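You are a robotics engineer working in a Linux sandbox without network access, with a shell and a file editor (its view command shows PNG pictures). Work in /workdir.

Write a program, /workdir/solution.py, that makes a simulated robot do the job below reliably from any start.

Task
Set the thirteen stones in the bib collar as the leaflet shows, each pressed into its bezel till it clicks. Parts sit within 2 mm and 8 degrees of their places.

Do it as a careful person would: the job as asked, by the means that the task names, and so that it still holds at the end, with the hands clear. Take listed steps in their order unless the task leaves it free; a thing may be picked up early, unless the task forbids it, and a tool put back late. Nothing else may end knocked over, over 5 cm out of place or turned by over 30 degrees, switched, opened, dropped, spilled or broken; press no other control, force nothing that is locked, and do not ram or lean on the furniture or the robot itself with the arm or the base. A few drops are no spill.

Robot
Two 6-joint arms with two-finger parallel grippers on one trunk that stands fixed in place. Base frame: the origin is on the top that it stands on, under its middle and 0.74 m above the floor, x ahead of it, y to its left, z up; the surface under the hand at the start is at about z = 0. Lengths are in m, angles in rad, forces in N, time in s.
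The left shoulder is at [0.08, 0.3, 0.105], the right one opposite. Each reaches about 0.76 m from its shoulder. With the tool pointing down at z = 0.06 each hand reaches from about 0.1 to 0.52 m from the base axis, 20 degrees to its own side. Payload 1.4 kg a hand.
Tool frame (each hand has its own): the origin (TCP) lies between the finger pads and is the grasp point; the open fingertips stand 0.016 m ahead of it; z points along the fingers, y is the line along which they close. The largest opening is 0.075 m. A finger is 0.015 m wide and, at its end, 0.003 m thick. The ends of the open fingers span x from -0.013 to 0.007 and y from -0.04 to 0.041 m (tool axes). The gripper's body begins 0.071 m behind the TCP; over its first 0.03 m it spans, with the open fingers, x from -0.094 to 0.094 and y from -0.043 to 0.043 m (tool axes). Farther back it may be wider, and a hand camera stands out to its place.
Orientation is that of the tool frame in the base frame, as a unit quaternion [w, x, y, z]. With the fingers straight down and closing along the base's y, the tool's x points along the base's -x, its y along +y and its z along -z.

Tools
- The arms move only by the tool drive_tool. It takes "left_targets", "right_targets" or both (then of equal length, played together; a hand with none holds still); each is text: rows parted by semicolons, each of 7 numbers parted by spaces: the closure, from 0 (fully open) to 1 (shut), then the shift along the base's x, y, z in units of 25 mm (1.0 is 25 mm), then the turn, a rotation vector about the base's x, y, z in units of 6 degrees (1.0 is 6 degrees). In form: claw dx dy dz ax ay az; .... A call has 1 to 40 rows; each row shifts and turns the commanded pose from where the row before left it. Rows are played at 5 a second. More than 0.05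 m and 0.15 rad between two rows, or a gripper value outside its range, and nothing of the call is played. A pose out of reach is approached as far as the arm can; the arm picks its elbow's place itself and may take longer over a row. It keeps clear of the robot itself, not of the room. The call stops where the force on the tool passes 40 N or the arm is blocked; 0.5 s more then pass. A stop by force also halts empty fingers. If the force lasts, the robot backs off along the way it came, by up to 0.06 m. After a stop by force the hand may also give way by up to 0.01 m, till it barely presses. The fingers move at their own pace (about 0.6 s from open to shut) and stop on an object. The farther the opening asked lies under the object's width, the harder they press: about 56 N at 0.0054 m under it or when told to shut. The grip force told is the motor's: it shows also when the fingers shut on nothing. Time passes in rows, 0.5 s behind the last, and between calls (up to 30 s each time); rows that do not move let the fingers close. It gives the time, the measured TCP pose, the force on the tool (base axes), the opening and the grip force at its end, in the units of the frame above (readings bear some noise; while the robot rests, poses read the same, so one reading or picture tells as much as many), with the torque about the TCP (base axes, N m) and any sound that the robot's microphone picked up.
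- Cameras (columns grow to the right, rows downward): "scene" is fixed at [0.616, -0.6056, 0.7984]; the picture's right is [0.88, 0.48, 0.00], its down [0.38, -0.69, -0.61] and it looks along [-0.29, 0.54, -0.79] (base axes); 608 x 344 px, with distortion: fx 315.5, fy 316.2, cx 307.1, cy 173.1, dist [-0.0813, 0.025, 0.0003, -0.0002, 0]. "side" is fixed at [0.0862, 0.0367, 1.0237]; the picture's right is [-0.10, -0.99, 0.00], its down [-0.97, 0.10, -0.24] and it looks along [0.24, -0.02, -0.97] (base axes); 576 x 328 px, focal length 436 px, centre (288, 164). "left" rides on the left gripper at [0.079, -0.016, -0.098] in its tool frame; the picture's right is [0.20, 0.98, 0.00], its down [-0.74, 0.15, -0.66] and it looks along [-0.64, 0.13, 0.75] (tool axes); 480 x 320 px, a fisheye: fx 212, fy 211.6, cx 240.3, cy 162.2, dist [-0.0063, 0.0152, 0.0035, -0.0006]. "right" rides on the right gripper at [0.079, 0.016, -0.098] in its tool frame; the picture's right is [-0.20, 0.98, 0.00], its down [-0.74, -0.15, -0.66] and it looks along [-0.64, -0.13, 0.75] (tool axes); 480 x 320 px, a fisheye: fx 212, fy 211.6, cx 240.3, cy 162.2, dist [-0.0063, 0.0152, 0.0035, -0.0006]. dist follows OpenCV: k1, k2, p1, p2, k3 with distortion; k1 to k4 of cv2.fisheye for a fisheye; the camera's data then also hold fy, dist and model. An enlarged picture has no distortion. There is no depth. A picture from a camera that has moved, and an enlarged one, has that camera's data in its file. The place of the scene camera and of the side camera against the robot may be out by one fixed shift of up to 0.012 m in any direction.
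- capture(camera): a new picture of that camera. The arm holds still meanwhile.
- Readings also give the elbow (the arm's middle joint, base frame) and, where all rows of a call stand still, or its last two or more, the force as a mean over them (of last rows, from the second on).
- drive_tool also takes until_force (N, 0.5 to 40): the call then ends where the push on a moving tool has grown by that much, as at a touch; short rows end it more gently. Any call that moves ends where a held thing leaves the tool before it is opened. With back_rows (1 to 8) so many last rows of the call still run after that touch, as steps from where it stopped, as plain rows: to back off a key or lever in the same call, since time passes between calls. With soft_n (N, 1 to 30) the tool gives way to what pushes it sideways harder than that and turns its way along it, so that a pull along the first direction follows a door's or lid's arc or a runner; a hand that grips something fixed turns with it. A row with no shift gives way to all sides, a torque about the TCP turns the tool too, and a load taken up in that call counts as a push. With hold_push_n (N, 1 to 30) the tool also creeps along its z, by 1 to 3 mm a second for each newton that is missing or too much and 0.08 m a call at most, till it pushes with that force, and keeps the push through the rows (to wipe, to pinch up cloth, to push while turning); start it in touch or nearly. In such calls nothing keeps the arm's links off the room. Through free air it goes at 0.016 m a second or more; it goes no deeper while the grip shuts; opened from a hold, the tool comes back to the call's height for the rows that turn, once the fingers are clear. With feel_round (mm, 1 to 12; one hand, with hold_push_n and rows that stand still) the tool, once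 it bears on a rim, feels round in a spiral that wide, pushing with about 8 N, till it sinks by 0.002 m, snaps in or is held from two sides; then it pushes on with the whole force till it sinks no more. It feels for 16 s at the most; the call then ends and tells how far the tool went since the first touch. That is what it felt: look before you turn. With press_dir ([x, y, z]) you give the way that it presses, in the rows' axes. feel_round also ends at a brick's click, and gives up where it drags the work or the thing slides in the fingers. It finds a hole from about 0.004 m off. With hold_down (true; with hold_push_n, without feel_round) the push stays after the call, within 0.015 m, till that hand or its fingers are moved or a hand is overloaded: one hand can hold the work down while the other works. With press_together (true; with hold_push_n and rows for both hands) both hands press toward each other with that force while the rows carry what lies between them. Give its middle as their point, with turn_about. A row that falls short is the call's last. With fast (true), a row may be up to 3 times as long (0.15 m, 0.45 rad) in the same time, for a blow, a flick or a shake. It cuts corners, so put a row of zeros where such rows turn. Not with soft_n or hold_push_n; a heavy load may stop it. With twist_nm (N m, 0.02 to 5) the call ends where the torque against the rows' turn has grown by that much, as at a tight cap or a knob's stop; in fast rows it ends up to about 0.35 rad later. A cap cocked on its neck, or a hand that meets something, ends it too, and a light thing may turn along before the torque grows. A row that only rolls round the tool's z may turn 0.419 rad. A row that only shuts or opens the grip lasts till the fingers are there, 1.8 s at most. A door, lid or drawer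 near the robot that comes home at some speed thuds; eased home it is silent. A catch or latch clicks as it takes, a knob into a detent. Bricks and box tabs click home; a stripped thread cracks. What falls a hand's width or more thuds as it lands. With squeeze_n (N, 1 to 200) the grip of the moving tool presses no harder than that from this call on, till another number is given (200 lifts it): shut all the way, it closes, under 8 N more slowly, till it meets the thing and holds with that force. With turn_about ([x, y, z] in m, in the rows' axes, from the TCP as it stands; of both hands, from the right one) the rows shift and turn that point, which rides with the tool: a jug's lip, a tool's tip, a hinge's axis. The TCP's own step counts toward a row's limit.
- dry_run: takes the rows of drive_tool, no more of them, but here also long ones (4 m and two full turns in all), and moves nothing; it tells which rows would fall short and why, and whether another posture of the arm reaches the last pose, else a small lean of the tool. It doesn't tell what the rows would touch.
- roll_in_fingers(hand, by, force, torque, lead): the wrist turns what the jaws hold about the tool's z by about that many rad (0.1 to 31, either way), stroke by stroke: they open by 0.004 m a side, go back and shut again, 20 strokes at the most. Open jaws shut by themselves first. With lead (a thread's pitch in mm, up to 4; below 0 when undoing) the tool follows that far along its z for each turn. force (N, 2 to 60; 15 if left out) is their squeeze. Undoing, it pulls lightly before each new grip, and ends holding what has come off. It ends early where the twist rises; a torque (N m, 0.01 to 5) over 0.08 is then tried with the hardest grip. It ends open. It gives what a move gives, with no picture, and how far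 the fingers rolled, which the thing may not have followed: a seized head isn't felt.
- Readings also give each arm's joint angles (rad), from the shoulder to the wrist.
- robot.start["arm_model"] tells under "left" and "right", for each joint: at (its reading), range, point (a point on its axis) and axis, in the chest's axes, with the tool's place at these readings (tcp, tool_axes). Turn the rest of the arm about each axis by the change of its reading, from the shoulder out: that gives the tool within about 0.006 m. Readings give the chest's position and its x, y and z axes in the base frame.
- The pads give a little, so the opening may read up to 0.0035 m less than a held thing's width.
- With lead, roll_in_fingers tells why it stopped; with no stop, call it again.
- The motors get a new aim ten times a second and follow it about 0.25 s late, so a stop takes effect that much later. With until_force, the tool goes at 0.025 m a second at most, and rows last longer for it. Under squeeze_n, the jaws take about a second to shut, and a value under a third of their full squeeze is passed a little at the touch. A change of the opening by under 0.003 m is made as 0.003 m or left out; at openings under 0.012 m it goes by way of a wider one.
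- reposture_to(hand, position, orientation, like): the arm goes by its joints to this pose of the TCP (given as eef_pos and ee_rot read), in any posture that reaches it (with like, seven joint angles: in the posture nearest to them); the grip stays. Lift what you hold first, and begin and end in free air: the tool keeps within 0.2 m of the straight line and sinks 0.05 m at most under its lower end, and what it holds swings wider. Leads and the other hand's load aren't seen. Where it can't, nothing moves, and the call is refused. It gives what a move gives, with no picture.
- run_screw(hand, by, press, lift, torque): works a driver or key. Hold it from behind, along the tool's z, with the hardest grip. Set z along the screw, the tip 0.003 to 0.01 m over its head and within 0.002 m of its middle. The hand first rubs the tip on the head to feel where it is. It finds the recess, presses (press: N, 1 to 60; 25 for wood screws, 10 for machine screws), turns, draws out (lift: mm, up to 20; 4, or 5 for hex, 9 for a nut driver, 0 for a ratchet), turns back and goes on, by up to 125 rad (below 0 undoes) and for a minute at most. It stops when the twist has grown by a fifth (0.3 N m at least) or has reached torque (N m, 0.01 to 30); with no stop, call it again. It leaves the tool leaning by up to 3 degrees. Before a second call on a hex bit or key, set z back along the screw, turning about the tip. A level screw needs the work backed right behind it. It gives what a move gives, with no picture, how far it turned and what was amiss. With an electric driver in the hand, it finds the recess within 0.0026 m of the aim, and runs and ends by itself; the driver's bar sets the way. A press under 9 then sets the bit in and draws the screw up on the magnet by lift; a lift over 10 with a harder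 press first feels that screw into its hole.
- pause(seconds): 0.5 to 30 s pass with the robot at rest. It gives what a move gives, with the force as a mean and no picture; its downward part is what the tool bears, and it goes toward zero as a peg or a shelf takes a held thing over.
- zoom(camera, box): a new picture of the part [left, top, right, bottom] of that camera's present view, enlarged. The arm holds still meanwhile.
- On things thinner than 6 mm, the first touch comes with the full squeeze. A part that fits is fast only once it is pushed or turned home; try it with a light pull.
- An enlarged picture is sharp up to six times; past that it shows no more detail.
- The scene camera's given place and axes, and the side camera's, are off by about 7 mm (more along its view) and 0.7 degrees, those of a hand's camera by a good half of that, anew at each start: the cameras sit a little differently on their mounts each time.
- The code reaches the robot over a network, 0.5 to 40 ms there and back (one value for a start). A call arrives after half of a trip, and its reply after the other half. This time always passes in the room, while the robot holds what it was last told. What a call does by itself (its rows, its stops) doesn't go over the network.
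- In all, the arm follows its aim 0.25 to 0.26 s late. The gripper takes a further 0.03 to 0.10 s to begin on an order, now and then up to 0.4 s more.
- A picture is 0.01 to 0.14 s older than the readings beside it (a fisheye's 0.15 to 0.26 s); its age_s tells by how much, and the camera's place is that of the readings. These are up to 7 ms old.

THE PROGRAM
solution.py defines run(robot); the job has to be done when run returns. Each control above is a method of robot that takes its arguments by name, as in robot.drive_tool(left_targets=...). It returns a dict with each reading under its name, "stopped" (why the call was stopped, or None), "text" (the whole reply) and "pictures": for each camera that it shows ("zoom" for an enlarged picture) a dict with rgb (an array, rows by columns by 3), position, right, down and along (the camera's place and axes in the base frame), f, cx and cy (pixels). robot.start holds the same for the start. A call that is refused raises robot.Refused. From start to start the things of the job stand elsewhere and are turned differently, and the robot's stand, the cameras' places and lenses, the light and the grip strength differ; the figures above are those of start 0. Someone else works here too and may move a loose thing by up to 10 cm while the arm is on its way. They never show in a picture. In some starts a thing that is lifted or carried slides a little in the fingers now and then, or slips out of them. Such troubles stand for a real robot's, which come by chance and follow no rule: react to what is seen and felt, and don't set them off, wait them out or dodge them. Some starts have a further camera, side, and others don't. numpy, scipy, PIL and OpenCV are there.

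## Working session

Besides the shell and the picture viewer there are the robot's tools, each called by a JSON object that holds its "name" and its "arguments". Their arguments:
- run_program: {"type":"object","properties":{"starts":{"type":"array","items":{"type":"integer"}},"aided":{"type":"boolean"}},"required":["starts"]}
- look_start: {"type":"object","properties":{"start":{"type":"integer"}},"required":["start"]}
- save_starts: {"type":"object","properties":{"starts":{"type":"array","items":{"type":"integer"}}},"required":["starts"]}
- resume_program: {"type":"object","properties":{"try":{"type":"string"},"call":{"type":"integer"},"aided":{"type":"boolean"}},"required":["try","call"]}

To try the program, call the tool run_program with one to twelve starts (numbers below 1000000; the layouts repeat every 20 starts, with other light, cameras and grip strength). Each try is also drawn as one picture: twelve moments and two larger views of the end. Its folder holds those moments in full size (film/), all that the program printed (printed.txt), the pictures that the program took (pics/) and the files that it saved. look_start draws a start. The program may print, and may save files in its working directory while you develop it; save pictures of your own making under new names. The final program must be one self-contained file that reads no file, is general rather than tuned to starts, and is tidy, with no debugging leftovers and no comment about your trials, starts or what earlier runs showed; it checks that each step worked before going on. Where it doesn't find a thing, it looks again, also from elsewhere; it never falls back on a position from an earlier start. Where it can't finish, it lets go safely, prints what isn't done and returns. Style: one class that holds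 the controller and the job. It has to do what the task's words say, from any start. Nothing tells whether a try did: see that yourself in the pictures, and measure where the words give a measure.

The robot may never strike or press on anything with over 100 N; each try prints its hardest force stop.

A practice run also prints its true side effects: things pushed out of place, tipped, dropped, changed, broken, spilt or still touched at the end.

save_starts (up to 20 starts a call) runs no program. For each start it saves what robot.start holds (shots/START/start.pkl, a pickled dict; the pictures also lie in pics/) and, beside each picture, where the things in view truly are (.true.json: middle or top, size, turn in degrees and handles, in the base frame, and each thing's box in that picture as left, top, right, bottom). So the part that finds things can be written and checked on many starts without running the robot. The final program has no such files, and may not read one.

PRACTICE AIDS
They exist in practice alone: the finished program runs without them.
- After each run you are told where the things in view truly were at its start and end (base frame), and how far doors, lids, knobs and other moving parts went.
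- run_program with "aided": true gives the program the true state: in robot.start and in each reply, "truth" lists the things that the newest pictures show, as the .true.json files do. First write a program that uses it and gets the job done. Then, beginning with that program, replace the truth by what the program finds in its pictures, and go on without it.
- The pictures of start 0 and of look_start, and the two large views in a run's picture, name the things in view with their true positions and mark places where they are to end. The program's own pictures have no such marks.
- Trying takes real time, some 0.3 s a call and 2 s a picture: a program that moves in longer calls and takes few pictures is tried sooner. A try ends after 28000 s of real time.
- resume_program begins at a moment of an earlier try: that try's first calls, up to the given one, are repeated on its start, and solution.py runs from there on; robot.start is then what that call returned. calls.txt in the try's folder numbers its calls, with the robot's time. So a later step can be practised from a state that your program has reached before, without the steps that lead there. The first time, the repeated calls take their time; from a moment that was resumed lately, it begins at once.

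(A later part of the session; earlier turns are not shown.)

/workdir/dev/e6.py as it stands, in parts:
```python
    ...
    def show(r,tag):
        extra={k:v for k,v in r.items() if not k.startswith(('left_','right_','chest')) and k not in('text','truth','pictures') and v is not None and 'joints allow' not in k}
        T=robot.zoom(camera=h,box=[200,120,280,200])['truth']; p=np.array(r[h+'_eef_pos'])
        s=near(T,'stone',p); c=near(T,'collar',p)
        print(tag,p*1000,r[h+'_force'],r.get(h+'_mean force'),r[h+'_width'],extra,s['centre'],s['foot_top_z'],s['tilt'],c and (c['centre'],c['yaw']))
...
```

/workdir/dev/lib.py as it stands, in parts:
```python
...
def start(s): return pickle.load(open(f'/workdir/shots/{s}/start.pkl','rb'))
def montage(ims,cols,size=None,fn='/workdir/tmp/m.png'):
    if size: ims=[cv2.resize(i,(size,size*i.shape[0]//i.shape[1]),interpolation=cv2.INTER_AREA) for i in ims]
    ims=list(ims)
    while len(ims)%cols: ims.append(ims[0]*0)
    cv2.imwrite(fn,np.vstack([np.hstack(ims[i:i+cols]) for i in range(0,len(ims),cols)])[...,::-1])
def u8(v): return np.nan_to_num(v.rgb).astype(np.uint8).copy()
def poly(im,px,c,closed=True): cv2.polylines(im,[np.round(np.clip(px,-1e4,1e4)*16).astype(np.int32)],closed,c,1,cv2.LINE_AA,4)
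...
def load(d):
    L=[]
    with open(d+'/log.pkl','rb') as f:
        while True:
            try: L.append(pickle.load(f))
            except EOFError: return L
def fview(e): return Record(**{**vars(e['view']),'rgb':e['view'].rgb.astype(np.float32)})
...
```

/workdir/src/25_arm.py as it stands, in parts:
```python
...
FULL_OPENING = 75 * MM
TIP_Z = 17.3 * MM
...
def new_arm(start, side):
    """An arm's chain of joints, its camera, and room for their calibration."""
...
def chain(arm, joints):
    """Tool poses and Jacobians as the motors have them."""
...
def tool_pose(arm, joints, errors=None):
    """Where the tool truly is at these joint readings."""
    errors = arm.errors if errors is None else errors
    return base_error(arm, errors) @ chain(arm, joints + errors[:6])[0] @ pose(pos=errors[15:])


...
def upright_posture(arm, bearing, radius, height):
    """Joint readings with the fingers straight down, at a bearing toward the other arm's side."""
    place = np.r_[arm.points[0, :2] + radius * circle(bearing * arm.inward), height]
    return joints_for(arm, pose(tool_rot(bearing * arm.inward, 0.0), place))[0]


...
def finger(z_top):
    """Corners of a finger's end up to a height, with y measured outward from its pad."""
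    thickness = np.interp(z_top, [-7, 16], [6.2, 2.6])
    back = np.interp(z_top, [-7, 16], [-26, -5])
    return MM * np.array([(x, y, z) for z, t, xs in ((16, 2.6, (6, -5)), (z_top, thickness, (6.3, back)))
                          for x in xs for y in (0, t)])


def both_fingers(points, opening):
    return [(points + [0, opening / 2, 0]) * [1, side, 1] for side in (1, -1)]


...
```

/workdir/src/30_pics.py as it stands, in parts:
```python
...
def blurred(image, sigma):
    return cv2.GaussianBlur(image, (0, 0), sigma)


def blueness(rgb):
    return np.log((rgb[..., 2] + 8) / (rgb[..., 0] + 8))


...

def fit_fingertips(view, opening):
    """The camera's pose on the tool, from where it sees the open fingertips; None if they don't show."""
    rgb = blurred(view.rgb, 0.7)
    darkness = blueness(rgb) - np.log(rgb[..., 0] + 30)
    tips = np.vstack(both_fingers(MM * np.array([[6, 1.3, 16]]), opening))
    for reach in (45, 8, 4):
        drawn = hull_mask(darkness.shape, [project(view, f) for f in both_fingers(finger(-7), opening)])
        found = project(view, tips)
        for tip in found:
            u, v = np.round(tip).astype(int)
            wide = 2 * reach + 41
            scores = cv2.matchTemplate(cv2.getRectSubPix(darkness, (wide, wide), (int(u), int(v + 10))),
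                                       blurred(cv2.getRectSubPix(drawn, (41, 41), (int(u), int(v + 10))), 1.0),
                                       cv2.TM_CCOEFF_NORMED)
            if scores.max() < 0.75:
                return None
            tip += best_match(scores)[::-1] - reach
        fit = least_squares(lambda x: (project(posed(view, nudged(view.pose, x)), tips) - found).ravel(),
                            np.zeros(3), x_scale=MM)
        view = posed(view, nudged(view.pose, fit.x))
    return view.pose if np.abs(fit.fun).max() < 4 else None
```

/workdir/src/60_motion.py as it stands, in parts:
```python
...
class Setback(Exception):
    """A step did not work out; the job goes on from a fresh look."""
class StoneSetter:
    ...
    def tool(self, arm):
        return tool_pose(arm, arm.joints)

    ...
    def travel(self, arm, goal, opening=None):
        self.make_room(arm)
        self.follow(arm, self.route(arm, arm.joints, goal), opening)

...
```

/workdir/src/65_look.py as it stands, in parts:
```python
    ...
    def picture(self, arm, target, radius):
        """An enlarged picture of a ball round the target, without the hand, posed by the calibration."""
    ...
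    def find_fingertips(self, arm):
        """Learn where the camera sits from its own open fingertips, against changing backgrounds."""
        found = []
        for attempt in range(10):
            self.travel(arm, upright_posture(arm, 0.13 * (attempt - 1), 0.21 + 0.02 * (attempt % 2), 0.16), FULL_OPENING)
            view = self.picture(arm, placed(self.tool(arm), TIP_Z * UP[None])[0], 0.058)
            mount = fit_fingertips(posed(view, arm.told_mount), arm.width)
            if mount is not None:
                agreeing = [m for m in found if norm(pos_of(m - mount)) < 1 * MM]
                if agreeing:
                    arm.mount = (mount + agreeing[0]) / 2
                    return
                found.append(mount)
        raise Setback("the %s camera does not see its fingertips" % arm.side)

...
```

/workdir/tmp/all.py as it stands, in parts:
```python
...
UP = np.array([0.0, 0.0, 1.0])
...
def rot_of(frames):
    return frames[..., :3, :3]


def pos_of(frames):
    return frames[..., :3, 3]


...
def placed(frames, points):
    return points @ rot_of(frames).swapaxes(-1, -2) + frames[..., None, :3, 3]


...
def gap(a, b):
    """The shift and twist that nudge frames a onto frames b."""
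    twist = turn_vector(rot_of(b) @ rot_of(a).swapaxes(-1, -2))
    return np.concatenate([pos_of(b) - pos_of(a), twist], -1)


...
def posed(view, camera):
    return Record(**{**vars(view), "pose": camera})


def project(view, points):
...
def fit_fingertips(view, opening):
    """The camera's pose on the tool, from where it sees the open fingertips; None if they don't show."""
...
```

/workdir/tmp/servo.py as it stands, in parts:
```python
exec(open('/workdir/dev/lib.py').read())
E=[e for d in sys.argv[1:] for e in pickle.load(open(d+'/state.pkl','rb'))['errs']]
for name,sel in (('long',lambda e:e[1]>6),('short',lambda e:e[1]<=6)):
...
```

{"name": "run_program", "arguments": {"starts": [1,2,3,4,6,10,11,13,14,16], "aided": true}}

```text
start 1: the program ran to its end; ended at 329 s after 207 calls; force stops 0; side effects: none; picture: runs/014_start1/film.png
truly, at the start (base frame, m): teal round stone middle [0.454, 0.178, 0.018], turned 83.0 degrees; teal round stone middle [0.445, 0.14, 0.018], turned 40.0 degrees; teal round stone middle [0.384, -0.238, 0.018], turned 33.0 degrees; teal round stone middle [0.275, 0.252, 0.018], turned -89.0 degrees; red round stone middle [0.442, -0.329, 0.018], turned 125.0 degrees; red round stone middle [0.449, -0.146, 0.018], turned -74.0 degrees; yellow round stone middle [0.478, 0.209, 0.018], turned -74.0 degrees; purple hexagon stone middle [0.181, -0.019, 0.006], turned -40.0 degrees; green drop stone middle [0.254, 0.15, 0.018], turned 148.0 degrees; white oval stone middle [0.33, 0.297, 0.018], turned 35.0 degrees; white oval stone middle [0.223, 0.245, 0.018], turned 17.0 degrees; blue square stone middle [0.383, -0.346, 0.018], turned 29.0 degrees; blue square stone middle [0.243, -0.151, 0.018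], turned -14.0 degrees; beige project board middle [0.365, -0.02, 0.009], turned -90.0 degrees; bib collar middle [0.378, -0.02, 0.015], turned -90.0 degrees; leaflet middle [0.633, -0.012, 0.133], turned -91.0 degrees
truly, at the end (base frame, m): teal round stone middle [0.454, 0.178, 0.018], turned 83.0 degrees; teal round stone middle [0.445, 0.14, 0.018], turned 40.0 degrees; teal round stone middle [0.384, -0.238, 0.018], turned 33.0 degrees; teal round stone middle [0.275, 0.252, 0.018], turned -89.0 degrees; red round stone middle [0.442, -0.329, 0.018], turned 125.0 degrees; red round stone middle [0.449, -0.146, 0.018], turned -74.0 degrees; yellow round stone middle [0.478, 0.209, 0.018], turned -74.0 degrees; purple hexagon stone middle [0.181, -0.019, 0.006], turned -40.0 degrees; green drop stone middle [0.254, 0.15, 0.018], turned 148.0 degrees; white oval stone middle [0.33, 0.297, 0.018], turned 35.0 degrees; white oval stone middle [0.223, 0.245, 0.018], turned 17.0 degrees; blue square stone middle [0.383, -0.346, 0.018], turned 29.0 degrees; blue square stone middle [0.243, -0.151, 0.018], turned -14.0 degrees; bib collar middle [0.378, -0.02, 0.015], turned -90.0 degrees; beige project board middle [0.365, -0.02, 0.009], turned -90.0 degrees; leaflet middle [0.633, -0.012, 0.133], turned -91.0 degrees
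collar err [-9.5 -1.   0.   0.   0.   0. ]
left 7 1.580061823834692
right 7 0.9986230301588663
   ! dry_run None ['the arm would meet the other arm; short by 0.']
tiles missed 1 t 212.3
   ! dry_run None ["the arm would meet the robot's body; short by"]
   ! dry_run None ["the arm would meet the robot's body; short by"]
calls {'reposture_to': 2, 'drive_tool': 80, 'zoom': 63, 'capture': 1, 'dry_run': 61} clock 329.2

start 2: the program ran to its end; ended at 301 s after 199 calls; force stops 0; side effects: none; picture: runs/014_start2/film.png
truly, at the start (base frame, m): teal round stone middle [0.404, 0.244, 0.018], turned -89.0 degrees; teal round stone middle [0.359, 0.143, 0.018], turned -14.0 degrees; teal round stone middle [0.354, -0.169, 0.018], turned 23.0 degrees; teal round stone middle [0.224, 0.2, 0.018], turned 131.0 degrees; red round stone middle [0.388, -0.258, 0.018], turned 172.0 degrees; red round stone middle [0.402, -0.185, 0.018], turned -28.0 degrees; yellow round stone middle [0.398, 0.195, 0.018], turned 29.0 degrees; purple hexagon stone middle [0.231, -0.291, 0.018], turned -176.0 degrees; green drop stone middle [0.259, 0.369, 0.018], turned 16.0 degrees; white oval stone middle [0.301, 0.39, 0.006], turned -77.0 degrees; white oval stone middle [0.18, 0.19, 0.018], turned -43.0 degrees; blue square stone middle [0.337, -0.275, 0.018], turned 123.0 degrees; blue square stone middle [0.299, -0.328, 0.006], turned -12.0 degrees; beige project board middle [0.315, 0.03, 0.009], turned -90.0 degrees; bib collar middle [0.328, 0.03, 0.015], turned -90.0 degrees; leaflet middle [0.573, 0.03, 0.133], turned -90.0 degrees
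truly, at the end (base frame, m): teal round stone middle [0.404, 0.244, 0.018], turned -89.0 degrees; teal round stone middle [0.359, 0.143, 0.018], turned -14.0 degrees; teal round stone middle [0.354, -0.169, 0.018], turned 23.0 degrees; teal round stone middle [0.224, 0.2, 0.018], turned 131.0 degrees; red round stone middle [0.388, -0.258, 0.018], turned 172.0 degrees; red round stone middle [0.402, -0.185, 0.018], turned -28.0 degrees; yellow round stone middle [0.398, 0.195, 0.018], turned 29.0 degrees; purple hexagon stone middle [0.231, -0.291, 0.018], turned -176.0 degrees; green drop stone middle [0.259, 0.369, 0.018], turned 16.0 degrees; white oval stone middle [0.301, 0.39, 0.006], turned -77.0 degrees; white oval stone middle [0.18, 0.19, 0.018], turned -43.0 degrees; blue square stone middle [0.337, -0.275, 0.018], turned 123.0 degrees; blue square stone middle [0.299, -0.328, 0.006], turned -12.0 degrees; bib collar middle [0.328, 0.03, 0.015], turned -90.0 degrees; beige project board middle [0.315, 0.03, 0.009], turned -90.0 degrees; leaflet middle [0.573, 0.03, 0.133], turned -90.0 degrees
collar err [1.5 0.  0.  0.  0.  0. ]
left 7 1.0397209231628077
right 7 1.2390926004146572
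   ! dry_run None ['the arm would meet the other arm; short by 0.']
   ! dry_run None ['the arm would meet the other arm; short by 0.']
   ! dry_run None ['the arm would meet the other arm; short by 0.']
tiles missed 2 t 189.3
   ! dry_run None ["the arm would meet the robot's body; short by"]
   ! dry_run None ["the arm would meet the robot's body; short by"]
calls {'reposture_to': 2, 'drive_tool': 75, 'zoom': 60, 'capture': 1, 'dry_run': 61} clock 300.8

start 3: the program ran to its end; ended at 25 s after 28 calls; force stops 0; side effects: none; picture: runs/014_start3/film.png
truly, at the start (base frame, m): teal round stone middle [0.443, 0.066, 0.018], turned 156.0 degrees; teal round stone middle [0.358, -0.266, 0.018], turned 92.0 degrees; teal round stone middle [0.411, -0.253, 0.018], turned -167.0 degrees; teal round stone middle [0.287, 0.004, 0.018], turned 79.0 degrees; red round stone middle [0.352, -0.376, 0.018], turned 23.0 degrees; red round stone middle [0.401, -0.326, 0.018], turned 124.0 degrees; yellow round stone middle [0.381, 0.095, 0.018], turned 48.0 degrees; purple hexagon stone middle [0.308, -0.452, 0.018], turned -169.0 degrees; green drop stone middle [0.227, 0.159, 0.018], turned 45.0 degrees; white oval stone middle [0.391, 0.169, 0.018], turned -117.0 degrees; white oval stone middle [0.28, 0.159, 0.018], turned 115.0 degrees; blue square stone middle [0.421, -0.414, 0.018], turned 36.0 degrees; blue square stone middle [0.202, -0.16, 0.01], turned -89.0 degrees; beige project board middle [0.365, -0.12, 0.009], turned -90.0 degrees; bib collar middle [0.378, -0.12, 0.015], turned -90.0 degrees; leaflet middle [0.623, -0.12, 0.133], turned -90.0 degrees
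truly, at the end (base frame, m): teal round stone middle [0.443, 0.066, 0.018], turned 156.0 degrees; teal round stone middle [0.358, -0.266, 0.018], turned 92.0 degrees; teal round stone middle [0.411, -0.253, 0.018], turned -167.0 degrees; teal round stone middle [0.287, 0.004, 0.018], turned 79.0 degrees; red round stone middle [0.352, -0.376, 0.018], turned 23.0 degrees; red round stone middle [0.401, -0.326, 0.018], turned 124.0 degrees; yellow round stone middle [0.381, 0.095, 0.018], turned 48.0 degrees; purple hexagon stone middle [0.308, -0.452, 0.018], turned -169.0 degrees; green drop stone middle [0.227, 0.159, 0.018], turned 45.0 degrees; white oval stone middle [0.391, 0.169, 0.018], turned -117.0 degrees; white oval stone middle [0.28, 0.159, 0.018], turned 115.0 degrees; blue square stone middle [0.421, -0.414, 0.018], turned 36.0 degrees; blue square stone middle [0.202, -0.16, 0.01], turned -89.0 degrees; bib collar middle [0.378, -0.12, 0.015], turned -90.0 degrees; beige project board middle [0.365, -0.12, 0.009], turned -90.0 degrees; leaflet middle [0.623, -0.12, 0.133], turned -90.0 degrees
Traceback (most recent call last):
  File "solution.py", line 889, in run
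    for arm in j.arms: j.find_fingertips(arm)
                       ~~~~~~~~~~~~~~~~~^^^^^
  File "solution.py", line 783, in find_fingertips
    raise Setback("the %s camera does not see its fingertips" % arm.side)
<run_path>.Setback: the right camera does not see its fingertips
calls {'reposture_to': 2, 'drive_tool': 14, 'zoom': 12} clock 24.8

start 4: the program ran to its end; ended at 356 s after 211 calls; force stops 0; side effects: none; picture: runs/014_start4/film.png
truly, at the start (base frame, m): teal round stone middle [0.356, -0.003, 0.018], turned 40.0 degrees; teal round stone middle [0.29, -0.021, 0.018], turned -87.0 degrees; teal round stone middle [0.395, 0.033, 0.018], turned -50.0 degrees; teal round stone middle [0.129, 0.023, 0.018], turned 129.0 degrees; red round stone middle [0.658, -0.195, 0.018], turned 117.0 degrees; red round stone middle [0.59, -0.163, 0.018], turned -103.0 degrees; yellow round stone middle [0.397, 0.076, 0.018], turned -142.0 degrees; purple hexagon stone middle [0.506, -0.318, 0.018], turned 100.0 degrees; green drop stone middle [0.214, -0.066, 0.018], turned 102.0 degrees; white oval stone middle [0.22, 0.155, 0.018], turned 73.0 degrees; white oval stone middle [0.129, 0.085, 0.018], turned 116.0 degrees; blue square stone middle [0.596, -0.284, 0.018], turned -81.0 degrees; blue square stone middle [0.315, -0.215, 0.018], turned -1.0 degrees; bib collar middle [0.423, -0.1, 0.015], turned -45.0 degrees; beige project board middle [0.414, -0.11, 0.009], turned -45.0 degrees; leaflet middle [0.593, 0.084, 0.133], turned -45.0 degrees
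truly, at the end (base frame, m): teal round stone middle [0.356, -0.003, 0.018], turned 40.0 degrees; teal round stone middle [0.29, -0.021, 0.018], turned -87.0 degrees; teal round stone middle [0.395, 0.033, 0.018], turned -51.0 degrees; teal round stone middle [0.129, 0.023, 0.018], turned 129.0 degrees; red round stone middle [0.658, -0.195, 0.018], turned 117.0 degrees; red round stone middle [0.59, -0.163, 0.018], turned -103.0 degrees; yellow round stone middle [0.397, 0.076, 0.018], turned -142.0 degrees; purple hexagon stone middle [0.506, -0.318, 0.018], turned 100.0 degrees; green drop stone middle [0.214, -0.066, 0.018], turned 102.0 degrees; white oval stone middle [0.22, 0.155, 0.018], turned 73.0 degrees; white oval stone middle [0.129, 0.085, 0.018], turned 116.0 degrees; blue square stone middle [0.596, -0.284, 0.018], turned -81.0 degrees; blue square stone middle [0.315, -0.215, 0.018], turned -1.0 degrees; bib collar middle [0.423, -0.1, 0.015], turned -45.0 degrees; beige project board middle [0.414, -0.11, 0.009], turned -45.0 degrees; leaflet middle [0.593, 0.084, 0.133], turned -45.0 degrees
collar err [ 5.12 38.12  0.    0.    0.    0.  ]
left 7 3.4423095906187315
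right 7 1.1804518406363982
   ! dry_run None ["the arm would meet the robot's body; short by"]
   ! dry_run None ["the arm would meet the robot's body; short by"]
tiles missed 0 t 220.2
   ! dry_run None ["the arm would meet the robot's body; short by"]
   ! dry_run None ["the arm would meet the robot's body; short by"]
calls {'reposture_to': 2, 'drive_tool': 82, 'zoom': 63, 'capture': 1, 'dry_run': 63} clock 356.0

start 6: the program ran to its end; ended at 316 s after 201 calls; force stops 0; side effects: none; picture: runs/014_start6/film.png
truly, at the start (base frame, m): teal round stone middle [0.326, 0.152, 0.018], turned 108.0 degrees; teal round stone middle [0.452, 0.167, 0.018], turned 102.0 degrees; teal round stone middle [0.455, -0.185, 0.018], turned 48.0 degrees; teal round stone middle [0.195, 0.151, 0.006], turned -75.0 degrees; red round stone middle [0.428, -0.327, 0.018], turned -8.0 degrees; red round stone middle [0.429, -0.242, 0.018], turned -158.0 degrees; yellow round stone middle [0.437, 0.133, 0.018], turned 180.0 degrees; purple hexagon stone middle [0.191, -0.192, 0.006], turned 39.0 degrees; green drop stone middle [0.312, 0.334, 0.006], turned 5.0 degrees; white oval stone middle [0.438, 0.259, 0.018], turned 127.0 degrees; white oval stone middle [0.276, 0.102, 0.018], turned 99.0 degrees; blue square stone middle [0.363, -0.382, 0.006], turned -147.0 degrees; blue square stone middle [0.194, -0.153, 0.006], turned 99.0 degrees; beige project board middle [0.365, -0.02, 0.009], turned -90.0 degrees; bib collar middle [0.378, -0.02, 0.015], turned -90.0 degrees; leaflet middle [0.631, -0.061, 0.133], turned -92.0 degrees
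truly, at the end (base frame, m): teal round stone middle [0.326, 0.152, 0.018], turned 108.0 degrees; teal round stone middle [0.452, 0.167, 0.018], turned 102.0 degrees; teal round stone middle [0.455, -0.185, 0.018], turned 48.0 degrees; teal round stone middle [0.195, 0.151, 0.006], turned -75.0 degrees; red round stone middle [0.428, -0.327, 0.018], turned -8.0 degrees; red round stone middle [0.429, -0.242, 0.018], turned -158.0 degrees; yellow round stone middle [0.437, 0.133, 0.018], turned 180.0 degrees; purple hexagon stone middle [0.191, -0.192, 0.006], turned 39.0 degrees; green drop stone middle [0.312, 0.334, 0.006], turned 5.0 degrees; white oval stone middle [0.438, 0.259, 0.018], turned 127.0 degrees; white oval stone middle [0.276, 0.102, 0.018], turned 99.0 degrees; blue square stone middle [0.363, -0.382, 0.006], turned -147.0 degrees; blue square stone middle [0.194, -0.153, 0.006], turned 99.0 degrees; bib collar middle [0.378, -0.02, 0.015], turned -90.0 degrees; beige project board middle [0.365, -0.02, 0.009], turned -90.0 degrees
collar err [ -0.5 -22.    0.    0.    0.    0. ]
left 7 1.159515946267293
right 7 1.4146093898619478
   ! dry_run None ['the arm would meet the other arm; short by 0.']
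   ! dry_run None ['the arm would meet the other arm; short by 0.']
   ! dry_run None ['the arm would meet the other arm; short by 0.']
tiles missed 2 t 195.2
   ! dry_run None ["the arm would meet the robot's body; short by"]
   ! dry_run None ["the arm would meet the robot's body; short by"]
calls {'reposture_to': 2, 'drive_tool': 76, 'zoom': 61, 'capture': 1, 'dry_run': 61} clock 316.3

start 10: the program ran to its end; ended at 342 s after 211 calls; force stops 0; side effects: none; picture: runs/014_start10/film.png
truly, at the start (base frame, m): teal round stone middle [0.364, 0.097, 0.018], turned -151.0 degrees; teal round stone middle [0.396, 0.189, 0.018], turned 33.0 degrees; teal round stone middle [0.38, -0.213, 0.018], turned -153.0 degrees; teal round stone middle [0.291, 0.285, 0.018], turned 119.0 degrees; red round stone middle [0.409, -0.274, 0.018], turned 161.0 degrees; red round stone middle [0.426, -0.192, 0.018], turned -147.0 degrees; yellow round stone middle [0.459, 0.156, 0.018], turned -138.0 degrees; purple hexagon stone middle [0.098, -0.072, 0.006], turned -11.0 degrees; green drop stone middle [0.208, 0.164, 0.014], turned -80.0 degrees; white oval stone middle [0.459, 0.216, 0.018], turned 88.0 degrees; white oval stone middle [0.192, -0.133, 0.006], turned 23.0 degrees; blue square stone middle [0.326, -0.304, 0.018], turned 88.0 degrees; blue square stone middle [0.244, -0.22, 0.018], turned 23.0 degrees; beige project board middle [0.365, -0.02, 0.009], turned -90.0 degrees; bib collar middle [0.378, -0.02, 0.015], turned -90.0 degrees; leaflet middle [0.628, 0.003, 0.133], turned -89.0 degrees
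truly, at the end (base frame, m): teal round stone middle [0.364, 0.097, 0.018], turned -151.0 degrees; teal round stone middle [0.396, 0.189, 0.018], turned 33.0 degrees; teal round stone middle [0.38, -0.213, 0.018], turned -153.0 degrees; teal round stone middle [0.291, 0.285, 0.018], turned 119.0 degrees; red round stone middle [0.409, -0.274, 0.018], turned 161.0 degrees; red round stone middle [0.426, -0.192, 0.018], turned -147.0 degrees; yellow round stone middle [0.459, 0.156, 0.018], turned -138.0 degrees; purple hexagon stone middle [0.098, -0.072, 0.006], turned -11.0 degrees; green drop stone middle [0.208, 0.164, 0.014], turned -80.0 degrees; white oval stone middle [0.459, 0.216, 0.018], turned 89.0 degrees; white oval stone middle [0.192, -0.133, 0.006], turned 23.0 degrees; blue square stone middle [0.424, -0.307, 0.018], turned 85.0 degrees; blue square stone middle [0.244, -0.22, 0.018], turned 23.0 degrees; bib collar middle [0.378, -0.02, 0.015], turned -90.0 degrees; beige project board middle [0.365, -0.02, 0.009], turned -90.0 degrees; leaflet middle [0.628, 0.003, 0.133], turned -89.0 degrees
collar err [14.5  5.   0.   0.   0.   0. ]
left 7 1.140781297117153
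right 7 1.176013952317859
tiles missed 1 t 219.1
   ! dry_run None ["the arm would meet the robot's body; short by"]
   ! dry_run None ["the arm would meet the robot's body; short by"]
   ! dry_run None ["the arm would meet the robot's body; short by"]
   ! dry_run None ["the arm would meet the robot's body; short by"]
calls {'reposture_to': 2, 'drive_tool': 81, 'zoom': 64, 'capture': 1, 'dry_run': 63} clock 341.7

start 11: the program ran to its end; ended at 332 s after 203 calls; force stops 0; side effects: none; picture: runs/014_start11/film.png
truly, at the start (base frame, m): teal round stone middle [0.49, 0.13, 0.018], turned -142.0 degrees; teal round stone middle [0.34, 0.168, 0.018], turned -116.0 degrees; teal round stone middle [0.402, -0.247, 0.018], turned 75.0 degrees; teal round stone middle [0.187, -0.026, 0.007], turned 81.0 degrees; red round stone middle [0.433, -0.377, 0.006], turned -81.0 degrees; red round stone middle [0.359, -0.192, 0.018], turned 103.0 degrees; yellow round stone middle [0.371, 0.207, 0.018], turned -93.0 degrees; purple hexagon stone middle [0.207, -0.223, 0.011], turned 90.0 degrees; green drop stone middle [0.298, 0.301, 0.018], turned -98.0 degrees; white oval stone middle [0.41, 0.268, 0.018], turned -165.0 degrees; white oval stone middle [0.23, 0.152, 0.018], turned -111.0 degrees; blue square stone middle [0.363, -0.378, 0.006], turned -63.0 degrees; blue square stone middle [0.235, -0.175, 0.018], turned -52.0 degrees; beige project board middle [0.365, -0.02, 0.009], turned -90.0 degrees; bib collar middle [0.378, -0.02, 0.015], turned -90.0 degrees; leaflet middle [0.623, -0.02, 0.133], turned -90.0 degrees
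truly, at the end (base frame, m): teal round stone middle [0.49, 0.13, 0.018], turned -142.0 degrees; teal round stone middle [0.34, 0.168, 0.018], turned -116.0 degrees; teal round stone middle [0.402, -0.247, 0.018], turned 75.0 degrees; teal round stone middle [0.187, -0.026, 0.007], turned 81.0 degrees; red round stone middle [0.433, -0.377, 0.006], turned -81.0 degrees; red round stone middle [0.359, -0.192, 0.018], turned 103.0 degrees; yellow round stone middle [0.371, 0.207, 0.018], turned -93.0 degrees; purple hexagon stone middle [0.207, -0.223, 0.011], turned 90.0 degrees; green drop stone middle [0.298, 0.301, 0.018], turned -98.0 degrees; white oval stone middle [0.41, 0.268, 0.018], turned -165.0 degrees; white oval stone middle [0.23, 0.152, 0.018], turned -111.0 degrees; blue square stone middle [0.363, -0.378, 0.006], turned -63.0 degrees; blue square stone middle [0.235, -0.175, 0.018], turned -52.0 degrees; bib collar middle [0.378, -0.02, 0.015], turned -90.0 degrees; beige project board middle [0.365, -0.02, 0.009], turned -90.0 degrees
collar err [-3.5 -1.   0.   0.   0.   0. ]
left 7 1.1477579980500845
right 7 1.123604905025767
   ! dry_run None ['the arm would meet the other arm; short by 0.']
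   ! dry_run None ['the arm would meet the other arm; short by 0.']
tiles missed 1 t 203.1
   ! dry_run None ["the arm would meet the robot's body; short by"]
   ! dry_run None ["the arm would meet the robot's body; short by"]
   ! dry_run None ["the arm would meet the robot's body; short by"]
calls {'reposture_to': 2, 'drive_tool': 76, 'zoom': 61, 'capture': 2, 'dry_run': 62} clock 331.5

start 13: the program ran to its end; ended at 24 s after 28 calls; force stops 0; side effects: none; picture: runs/014_start13/film.png
truly, at the start (base frame, m): teal round stone middle [0.419, -0.246, 0.018], turned 86.0 degrees; teal round stone middle [0.431, 0.104, 0.018], turned 100.0 degrees; teal round stone middle [0.49, -0.298, 0.018], turned -179.0 degrees; teal round stone middle [0.28, 0.231, 0.006], turned 59.0 degrees; red round stone middle [0.359, -0.474, 0.006], turned 44.0 degrees; red round stone middle [0.364, -0.321, 0.018], turned 43.0 degrees; yellow round stone middle [0.482, 0.008, 0.018], turned 88.0 degrees; purple hexagon stone middle [0.149, -0.296, 0.006], turned -121.0 degrees; green drop stone middle [0.312, 0.081, 0.018], turned 61.0 degrees; white oval stone middle [0.445, 0.161, 0.018], turned 44.0 degrees; white oval stone middle [0.197, 0.067, 0.006], turned -19.0 degrees; blue square stone middle [0.344, -0.432, 0.018], turned -81.0 degrees; blue square stone middle [0.193, -0.177, 0.006], turned 151.0 degrees; beige project board middle [0.365, -0.12, 0.009], turned -90.0 degrees; bib collar middle [0.378, -0.12, 0.015], turned -90.0 degrees; leaflet middle [0.636, -0.069, 0.133], turned -91.0 degrees
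truly, at the end (base frame, m): teal round stone middle [0.419, -0.246, 0.018], turned 86.0 degrees; teal round stone middle [0.431, 0.104, 0.018], turned 100.0 degrees; teal round stone middle [0.49, -0.298, 0.018], turned -179.0 degrees; teal round stone middle [0.28, 0.231, 0.006], turned 59.0 degrees; red round stone middle [0.359, -0.474, 0.006], turned 44.0 degrees; red round stone middle [0.364, -0.321, 0.018], turned 43.0 degrees; yellow round stone middle [0.482, 0.008, 0.018], turned 88.0 degrees; purple hexagon stone middle [0.149, -0.296, 0.006], turned -121.0 degrees; green drop stone middle [0.312, 0.081, 0.018], turned 61.0 degrees; white oval stone middle [0.445, 0.161, 0.018], turned 44.0 degrees; white oval stone middle [0.197, 0.067, 0.006], turned -19.0 degrees; blue square stone middle [0.344, -0.432, 0.018], turned -81.0 degrees; blue square stone middle [0.193, -0.177, 0.006], turned 151.0 degrees; bib collar middle [0.378, -0.12, 0.015], turned -90.0 degrees; beige project board middle [0.365, -0.12, 0.009], turned -90.0 degrees
Traceback (most recent call last):
  File "solution.py", line 889, in run
    for arm in j.arms: j.find_fingertips(arm)
                       ~~~~~~~~~~~~~~~~~^^^^^
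  File "solution.py", line 783, in find_fingertips
    raise Setback("the %s camera does not see its fingertips" % arm.side)
<run_path>.Setback: the right camera does not see its fingertips
calls {'reposture_to': 2, 'drive_tool': 14, 'zoom': 12} clock 24.5

start 14: the program ran to its end; ended at 321 s after 202 calls; force stops 0; side effects: none; picture: runs/014_start14/film.png
truly, at the start (base frame, m): teal round stone middle [0.298, 0.131, 0.018], turned 166.0 degrees; teal round stone middle [0.321, -0.191, 0.018], turned -180.0 degrees; teal round stone middle [0.342, -0.229, 0.018], turned -150.0 degrees; teal round stone middle [0.226, 0.284, 0.008], turned 1.0 degrees; red round stone middle [0.362, -0.345, 0.018], turned -141.0 degrees; red round stone middle [0.288, -0.299, 0.018], turned -54.0 degrees; yellow round stone middle [0.361, 0.129, 0.018], turned -70.0 degrees; purple hexagon stone middle [0.213, -0.26, 0.018], turned -74.0 degrees; green drop stone middle [0.207, 0.159, 0.018], turned 6.0 degrees; white oval stone middle [0.324, 0.226, 0.018], turned 37.0 degrees; white oval stone middle [0.261, 0.123, 0.018], turned -139.0 degrees; blue square stone middle [0.342, -0.311, 0.018], turned -78.0 degrees; blue square stone middle [0.267, -0.342, 0.018], turned 75.0 degrees; beige project board middle [0.315, -0.07, 0.009], turned -90.0 degrees; bib collar middle [0.328, -0.07, 0.015], turned -90.0 degrees; leaflet middle [0.573, -0.07, 0.133], turned -90.0 degrees
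truly, at the end (base frame, m): teal round stone middle [0.298, 0.131, 0.018], turned 166.0 degrees; teal round stone middle [0.321, -0.191, 0.018], turned -180.0 degrees; teal round stone middle [0.342, -0.229, 0.018], turned -150.0 degrees; teal round stone middle [0.226, 0.284, 0.008], turned 1.0 degrees; red round stone middle [0.362, -0.345, 0.018], turned -141.0 degrees; red round stone middle [0.288, -0.299, 0.018], turned -54.0 degrees; yellow round stone middle [0.361, 0.129, 0.018], turned -70.0 degrees; purple hexagon stone middle [0.213, -0.26, 0.018], turned -74.0 degrees; green drop stone middle [0.207, 0.159, 0.018], turned 6.0 degrees; white oval stone middle [0.324, 0.226, 0.018], turned 37.0 degrees; white oval stone middle [0.261, 0.123, 0.018], turned -139.0 degrees; blue square stone middle [0.342, -0.311, 0.018], turned -78.0 degrees; blue square stone middle [0.267, -0.342, 0.018], turned 75.0 degrees; bib collar middle [0.328, -0.07, 0.015], turned -90.0 degrees; beige project board middle [0.315, -0.07, 0.009], turned -90.0 degrees; leaflet middle [0.573, -0.07, 0.133], turned -90.0 degrees
collar err [-10.5   4.    0.    0.    0.    0. ]
left 7 1.551111235590764
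right 7 1.2247727447833958
   ! dry_run None ["the arm would meet the robot's body; short by"]
   ! dry_run None ['the arm would meet the other arm; short by 0.']
tiles missed 1 t 195.1
   ! dry_run None ["the arm would meet the robot's body; short by"]
   ! dry_run None ["the arm would meet the robot's body; short by"]
   ! dry_run None ["the arm would meet the robot's body; short by"]
calls {'reposture_to': 2, 'drive_tool': 76, 'zoom': 61, 'capture': 1, 'dry_run': 62} clock 320.9

start 16: the program ran to its end; ended at 314 s after 203 calls; force stops 0; side effects: none; picture: runs/014_start16/film.png
truly, at the start (base frame, m): teal round stone middle [0.474, 0.071, 0.018], turned -137.0 degrees; teal round stone middle [0.474, 0.001, 0.018], turned -99.0 degrees; teal round stone middle [0.324, -0.259, 0.018], turned 140.0 degrees; teal round stone middle [0.219, 0.062, 0.018], turned -133.0 degrees; red round stone middle [0.355, -0.48, 0.006], turned -163.0 degrees; red round stone middle [0.434, -0.335, 0.018], turned -66.0 degrees; yellow round stone middle [0.439, 0.062, 0.018], turned -38.0 degrees; purple hexagon stone middle [0.189, -0.297, 0.006], turned 127.0 degrees; green drop stone middle [0.293, 0.176, 0.018], turned 144.0 degrees; white oval stone middle [0.474, 0.141, 0.018], turned -102.0 degrees; white oval stone middle [0.312, 0.126, 0.018], turned 47.0 degrees; blue square stone middle [0.411, -0.417, 0.018], turned -51.0 degrees; blue square stone middle [0.196, -0.132, 0.006], turned -154.0 degrees; beige project board middle [0.365, -0.12, 0.009], turned -90.0 degrees; bib collar middle [0.378, -0.12, 0.015], turned -90.0 degrees; leaflet middle [0.634, -0.119, 0.133], turned -89.0 degrees
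truly, at the end (base frame, m): teal round stone middle [0.474, 0.071, 0.018], turned -137.0 degrees; teal round stone middle [0.474, 0.001, 0.018], turned -99.0 degrees; teal round stone middle [0.324, -0.259, 0.018], turned 140.0 degrees; teal round stone middle [0.219, 0.062, 0.018], turned -133.0 degrees; red round stone middle [0.355, -0.48, 0.006], turned -163.0 degrees; red round stone middle [0.434, -0.335, 0.018], turned -66.0 degrees; yellow round stone middle [0.439, 0.062, 0.018], turned -38.0 degrees; purple hexagon stone middle [0.189, -0.297, 0.006], turned 127.0 degrees; green drop stone middle [0.293, 0.176, 0.018], turned 144.0 degrees; white oval stone middle [0.474, 0.141, 0.018], turned -102.0 degrees; white oval stone middle [0.312, 0.126, 0.018], turned 47.0 degrees; blue square stone middle [0.411, -0.417, 0.018], turned -51.0 degrees; blue square stone middle [0.196, -0.132, 0.006], turned -154.0 degrees; bib collar middle [0.378, -0.12, 0.015], turned -90.0 degrees; beige project board middle [0.365, -0.12, 0.009], turned -90.0 degrees; leaflet middle [0.634, -0.119, 0.133], turned -89.0 degrees
collar err [5.5 9.  0.  0.  0.  0. ]
left 7 1.0449381548816845
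right 7 1.240781680649336
   ! dry_run None ['the arm would meet the other arm; short by 0.']
tiles missed 0 t 188.0
   ! dry_run None ["the arm would meet the robot's body; short by"]
   ! dry_run None ["the arm would meet the robot's body; short by"]
   ! dry_run None ["the arm would meet the robot's body; short by"]
   ! dry_run None ["the arm would meet the robot's body; short by"]
calls {'reposture_to': 2, 'drive_tool': 75, 'zoom': 62, 'capture': 1, 'dry_run': 63} clock 313.7
```

```bash
cd /workdir; cat > tmp/f4.py <<'E'
exec(open('/workdir/dev/lib.py').read())
ims=[]
for s in (3,13):
    L=[e for e in load(f'runs/014_start{s}') if e['h']=='right']; arm=new_arm(start(s),'right')
    for e in L[:8:2]:
        v=posed(fview(e),arm.told_mount); m=fit_fingertips(v,e['width']); print(None if m is None else pos_of(m-arm.told_mount)*1000)
        im=u8(v)
        for f in both_fingers(finger(-7),e['width']): poly(im,cv2.convexHull(project(v,f).astype(np.float32))[:,0],(255,0,0))
        ims.append(im[140:380])
montage(ims,4,330)
E
python3 tmp/f4.py
```

```text
None
None
None
None
None
None
None
None
```

View /workdir/tmp/m.png

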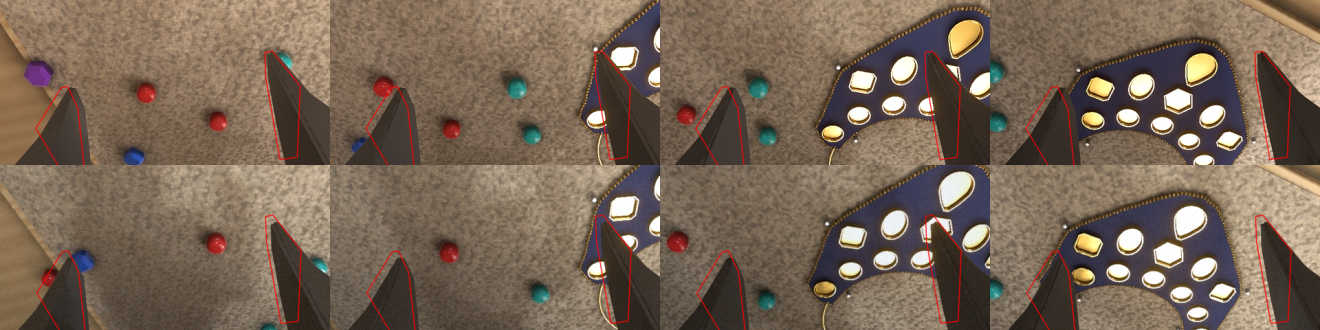

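```bash
cd /workdir; cat > dev/ed.py <<'E'
def sub(f,a,b):
    f='/workdir/'+f; s=open(f).read(); assert s.count(a)==1,(f,s.count(a),a); open(f,'w').write(s.replace(a,b))
def between(f,a,b,new):
    f='/workdir/'+f; s=open(f).read(); i=s.index(a); j=s.index(b,i) if b else len(s); open(f,'w').write(s[:i]+new+s[j:])
E
python3 - <<'E'
exec(open('/workdir/dev/ed.py').read())
sub('src/30_pics.py','''def fit_fingertips(view, opening):
    """The camera's pose on the tool, from where it sees the open fingertips; None if they don't show."""
    rgb = blurred(view.rgb, 0.7)
    darkness = blueness(rgb) - np.log(rgb[..., 0] + 30)
''','''def fit_fingertips(views, opening):
    """The camera's pose on the tool, from the open fingertips before several backgrounds; None if they don't show."""
    view, rgbs = views[0], np.array([blurred(v.rgb, 0.7) for v in views])
    darkness = np.percentile(blueness(rgbs) - np.log(rgbs[..., 0] + 30), 30, axis=0).astype(np.float32)
''')
between('src/65_look.py','        found = []\n        for attempt','        raise Setback("the %s camera','''        views = []
        for attempt in range(10):
            bearing, radius = 0.17 * (3 * attempt % 7 - 1), 0.17 + 0.03 * (attempt % 3)
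            self.travel(arm, upright_posture(arm, bearing, radius, 0.16), FULL_OPENING)
            tips = placed(self.tool(arm), TIP_Z * UP[None])[0]
            views.append(posed(self.picture(arm, tips, 0.058), arm.told_mount))
            mount = fit_fingertips(views, arm.width) if len(views) >= 3 else None
            if mount is not None:
                arm.mount = mount
                return
''')
E
cat > tmp/f4.py <<'E'
exec(open('/workdir/dev/lib.py').read())
for s in (3,13):
    L=[e for e in load(f'runs/014_start{s}') if e['h']=='right']; arm=new_arm(start(s),'right')
    V=[posed(fview(e),arm.told_mount) for e in L]; print({tuple(v.centre) for v in V})
    for ids in ((0,3,6),(0,3,6,2),(0,3,6,2,5),(1,4,7),range(10)):
        m=fit_fingertips([V[i] for i in ids],L[0]['width']); print(None if m is None else pos_of(m-arm.told_mount)*1000,end=' ')
    print()
import glob
R=[];D=[]
for d in glob.glob('runs/014*'):
    s=int(d.split('start')[1]); S=pickle.load(open(d+'/state.pkl','rb')); A={a.side:a for a in S['arms']}
    for e in load(d):
        if e['tag']: R.append(np.r_[np.degrees(e['joints']-e['aim']),gap(tool_pose(A[e['h']],e['aim']),e['tool'])[:3]*1000]); D.append(np.degrees(e['last']))
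R=np.array(R);D=np.array(D); print(len(R),'med',np.median(R,0),'sd',R.std(0))
for k in range(6): print(k,[ (round(np.median(R[m,k]),2),round(R[m,k].std(),2),m.sum()) for m in (D[:,k]<-2,(D[:,k]<-.15)&(D[:,k]>-2),(D[:,k]>.15)&(D[:,k]<2),D[:,k]>2) if m.sum()>3].__repr__().replace('np.float64','').replace('np.int64',''))
E
python3 tmp/f4.py
```

```text
{(np.float64(243.9), np.float64(315.7))}
[ 2.644 -1.414 -2.68 ] [ 2.562 -1.434 -2.506] [ 2.45  -1.446 -2.449] [ 2.287 -1.379 -2.06 ] [ 2.392 -1.465 -2.244] 
{(np.float64(244.2), np.float64(312.7))}
None [ 2.455 -1.559  1.725] [ 2.336 -1.628  1.913] [ 2.442 -1.575  2.124] [ 2.423 -1.617  1.963] 
344 med [ 0.038  0.028 -0.196  0.191 -0.006  0.048 -0.188 -0.115  0.801] sd [0.948 0.437 0.667 0.479 0.617 0.747 2.022 1.938 1.602]
0 [((0.08), (0.17), (44)), ((-0.03), (0.41), (34)), ((0.03), (0.59), (70)), ((0.04), (1.7), (91))]
1 [((-0.17), (0.46), (54)), ((-0.12), (0.54), (39)), ((0.08), (0.42), (163)), ((0.07), (0.38), (81))]
2 [((-0.42), (0.85), (60)), ((-0.67), (1.19), (23)), ((-0.18), (0.2), (14)), ((-0.14), (0.51), (241))]
3 [((0.19), (0.38), (223)), ((0.23), (0.64), (57)), ((0.19), (0.72), (27)), ((-0.04), (0.47), (25))]
4 [((0.01), (0.08), (6)), ((-0.12), (1.44), (53)), ((0.05), (0.32), (40)), ((0.01), (0.37), (12))]
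5 [((0.05), (0.27), (9)), ((-0.0), (0.37), (122)), ((0.09), (0.41), (122)), ((-0.05), (0.49), (11))]
```

```bash
cd /workdir; cat > tmp/f5.py <<'E'
exec(open('/workdir/dev/lib.py').read())
import glob
np.set_printoptions(precision=1)
O=[]
for d in glob.glob('runs/014*'):
    S=pickle.load(open(d+'/state.pkl','rb')); A={a.side:a for a in S['arms']}
    for e in load(d):
        if e['tag']:
            r=np.degrees(e['joints']-e['aim']); O.append((np.abs(r).max(),d[-7:],e['h'],e['tag'][:6],r,np.degrees(e['aim']).round(),np.degrees(e['last']),pos_of(e['bias'])*1000,gap(tool_pose(A[e['h']],e['aim']),e['tool'])[:3]*1000))
O.sort(key=lambda o:-o[0])
for o in O[:14]: print(*o[1:])
g=np.array([o[-1] for o in O]); print(np.percentile(np.abs(g),[50,80,95],axis=0))
E
python3 tmp/f5.py
```

```text
_start2 left tile [-15.8   0.7  -0.8   1.4 -10.4 -11.8] [ 80. -72. 130.  81.  87.   1.] [  7.1 -13.2   7.4  -0.4  -0.2  -0.1] [-1.6 -1.5 -0.4] [-2.5 -0.6  2.3]
start10 right tile [-2.5 -1.6  0.7  4.1 -0.2  0.4] [81. 44. 40. 60. 88. -4.] [ 3.5  1.7 -2.2 -1.  -0.1 -0.1] [-1.3  0.5 -0.1] [ 19.7 -22.3   2.7]
start16 left teal r [-0.   1.5 -3.7  1.9  0.   0.1] [ 32.  57.  35.  86.  86. -56.] [ 0.   4.  -1.7  0.8 -0.2 -0.7] [-1.   2.1  0.1] [ 2.6 -1.3  3.5]
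start16 left teal r [ 0.2  1.4 -3.5  1.2 -0.1  0.2] [  41.   56.   37.   85.   92. -113.] [ 0.   3.  -0.2 -0.4 -0.2 -0.2] [0.2 3.7 0.4] [ 2.8 -5.3  3.9]
_start2 left tile [ 0.   1.5 -3.2  1.1 -0.4  0.5] [87. 37. 39. 83. 88.  2.] [ 5.   2.  -3.   0.  -0.   0.1] [-1.4 -1.5  0.1] [-1.3 -4.6  3.2]
start10 right red ro [-0.5  0.8 -3.1  1.1  0.6 -0. ] [ 18.  46.  57.  85.  90. -16.] [ 0.2  5.2 -2.5  1.6 -0.  -0.4] [-0.5  0.1 -0.1] [ 8.4 -3.   6.4]
_start4 right blue s [ 0.  -0.6  1.8 -2.8 -0.2 -0.1] [   7.   59.   33.   83.   92. -112.] [ 0.   3.4 -1.   0.2 -0.2 -0.2] [1.1 0.6 0. ] [ 6.   1.3 -2.2]
start16 left tile [-0.3  0.9 -2.7  1.1 -0.2 -0.2] [ 77.  40.  49.  53.  75. -15.] [ 3.7  1.8 -2.1 -1.2 -0.6 -0.7] [-0.9  2.5  1.1] [ 3.1 -3.1  6.5]
start16 left tile [-0.3  1.4 -2.6  1.2  0.1 -0.3] [80. 35. 43. 82. 89.  1.] [ 2.  -2.9 -1.7 13.9  6.8  8. ] [-1.3  2.1  0.7] [ 3.2 -2.6  1.5]
start10 right red ro [-0.6  1.5 -2.5  1.5 -0.  -0.2] [-1. 35. 77. 77. 88. 37.] [-0.   1.2  3.9 -4.4 -0.   0.8] [-0.1 -0.8  0.1] [ 4.6 -4.2  1. ]
_start1 right tile [-0.3  0.7 -2.4  1.6  0.4  0.2] [ 77.  47.  36.  59.  75. -15.] [ 3.5  1.9 -2.4 -0.9 -0.5 -0.6] [-1.1  0.3  0.4] [ 4.3 -0.7  4.8]
start10 right white  [-2.3 -0.   0.5 -1.4 -0.3 -1.9] [ 65. -18. 138.  54. 120.  68.] [ 1.1  0.3  6.4 -6.8  0.6  1.9] [-0.4 -0.1 -0.5] [ 7.4 -3.9 -1.8]
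_start4 right red ro [ 0.1 -0.8  2.2 -1.  -0.   0.2] [ 14.  58.  33.  68.  85. -12.] [-0.1 -1.7  7.7 -4.7 -0.5 -1.4] [-0.1  0.  -0.3] [-2.5  0.1 -2.7]
_start2 right tile [ 2.1 -0.4 -0.1  0.2  1.2  1.3] [  2. -69. 130.  82. 105.  15.] [  3.3 -16.5   7.4  -0.3   3.5   4.5] [-0.5 -0.4 -0.3] [0.2 0.1 1.2]
[[1.  0.9 1. ]
 [1.8 1.9 2. ]
 [3.7 3.1 3.2]]
```

```bash
cd /workdir; cat > tmp/f6.py <<'E'
exec(open('/workdir/dev/lib.py').read())
import glob
np.set_printoptions(precision=2)
for d in sorted(glob.glob('runs/014*'))[:6]:
    s=int(d.split('start')[1]); S=pickle.load(open(d+'/state.pkl','rb')); A={a.side:a for a in S['arms']}; L=load(d)
    for h,a in A.items():
        E=[e for e in L if e['h']==h]
        if len(E)<15: continue
        told=chain(a,np.array([e['joints'] for e in E]))[0]; rd=told@inv(np.array([e['bias'] for e in E])); g=gap(rd,told)
        M=np.vstack([np.c_[R,-np.eye(3)] for R in rot_of(told)]); out=[]
        for y,k in ((g[:,:3],1000),(g[:,3:],57.3)):
            x=np.linalg.lstsq(M,y.ravel(),rcond=None)[0]; r=(M@x-y.ravel())*k; out+=[x*k,'res %.2f/%.2f raw %.2f'%(1.48*np.median(np.abs(r)),r.std(),y.std()*k)]
        res=gap(chain(a,np.array([e['aim'] for e in E]))[0],told)[:,:3]; x=np.linalg.lstsq(M,res.ravel(),rcond=None)[0]
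        print(s,h,*out,'servo',x*1000,(M@x-res.ravel()).std()*1000)
E
python3 tmp/f6.py
```

```text
1 left [-1.41 -1.57  0.6   1.1  -1.47 -0.47] res 0.20/0.18 raw 1.04 [ 0.04  0.1  -0.04 -0.04  0.1   0.02] res 0.05/0.04 raw 0.07 servo [-1.16 -1.67 -0.27  0.3  -1.32  0.32] 1.0372950116213755
1 right [-0.6  -0.6   0.42  0.68 -0.43 -0.5 ] res 0.20/0.17 raw 0.48 [ 0.02  0.1  -0.   -0.04  0.1  -0.02] res 0.04/0.04 raw 0.07 servo [-0.61 -0.65 -0.53  0.67 -0.79 -0.58] 1.0930863429225017
10 left [-1.31 -0.79  0.41  1.33 -0.69 -0.39] res 0.14/0.15 raw 0.84 [ 0.08 -0.01  0.03 -0.06  0.05 -0.05] res 0.05/0.05 raw 0.07 servo [-1.44 -0.25 -0.68  1.24 -0.62  0.03] 1.2856854116843899
10 right [-0.85 -0.3   0.11  0.64 -0.16 -0.28] res 0.16/0.16 raw 0.48 [ 0.02  0.11  0.09 -0.06  0.03 -0.05] res 0.05/0.05 raw 0.08 servo [-0.33 -0.59 -2.83 -2.2   1.26  1.78] 3.464496425346582
11 left [-1.51 -0.74  0.16  1.42 -0.65 -0.34] res 0.15/0.14 raw 1.05 [ 0.01 -0.04  0.16 -0.02 -0.1  -0.1 ] res 0.05/0.05 raw 0.08 servo [-1.61 -0.83 -0.77  0.97 -0.96 -0.7 ] 0.7236731689770817
11 right [-0.8   0.05  0.42  0.82 -0.08 -0.37] res 0.14/0.16 raw 0.51 [ 0.07 -0.1   0.05  0.   -0.09 -0.06] res 0.05/0.05 raw 0.08 servo [-0.74  0.21 -0.02  0.05  0.04 -0.42] 1.016237682722811
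14 left [-2.    0.71  0.54  1.69  0.77 -0.3 ] res 0.17/0.15 raw 1.18 [ 0.09  0.08 -0.05 -0.02 -0.02 -0.01] res 0.05/0.04 raw 0.08 servo [-2.11  0.53  0.41  2.27  1.   -0.52] 0.9974929105950305
14 right [-0.49  0.61  0.27  0.67  0.63 -0.37] res 0.14/0.15 raw 0.49 [-0.02  0.02 -0.01 -0.04 -0.01  0.03] res 0.05/0.05 raw 0.05 servo [-0.38  0.42 -0.33  0.51  0.51  0.38] 0.7359240570233553
16 left [ 0.6   1.9   0.58 -0.48  1.71 -0.46] res 0.17/0.15 raw 1.19 [-0.06 -0.02 -0.08  0.04 -0.02  0.03] res 0.04/0.04 raw 0.06 servo [ 0.72  2.17 -0.09 -0.2   2.65 -1.58] 1.173363605345869
16 right [ 0.53  0.76  0.2  -0.46  0.77 -0.4 ] res 0.13/0.15 raw 0.53 [ 0.04 -0.01  0.    0.07 -0.   -0.05] res 0.06/0.05 raw 0.07 servo [ 0.38  0.96 -0.32 -0.46  1.1  -0.77] 1.2729645551556192
```

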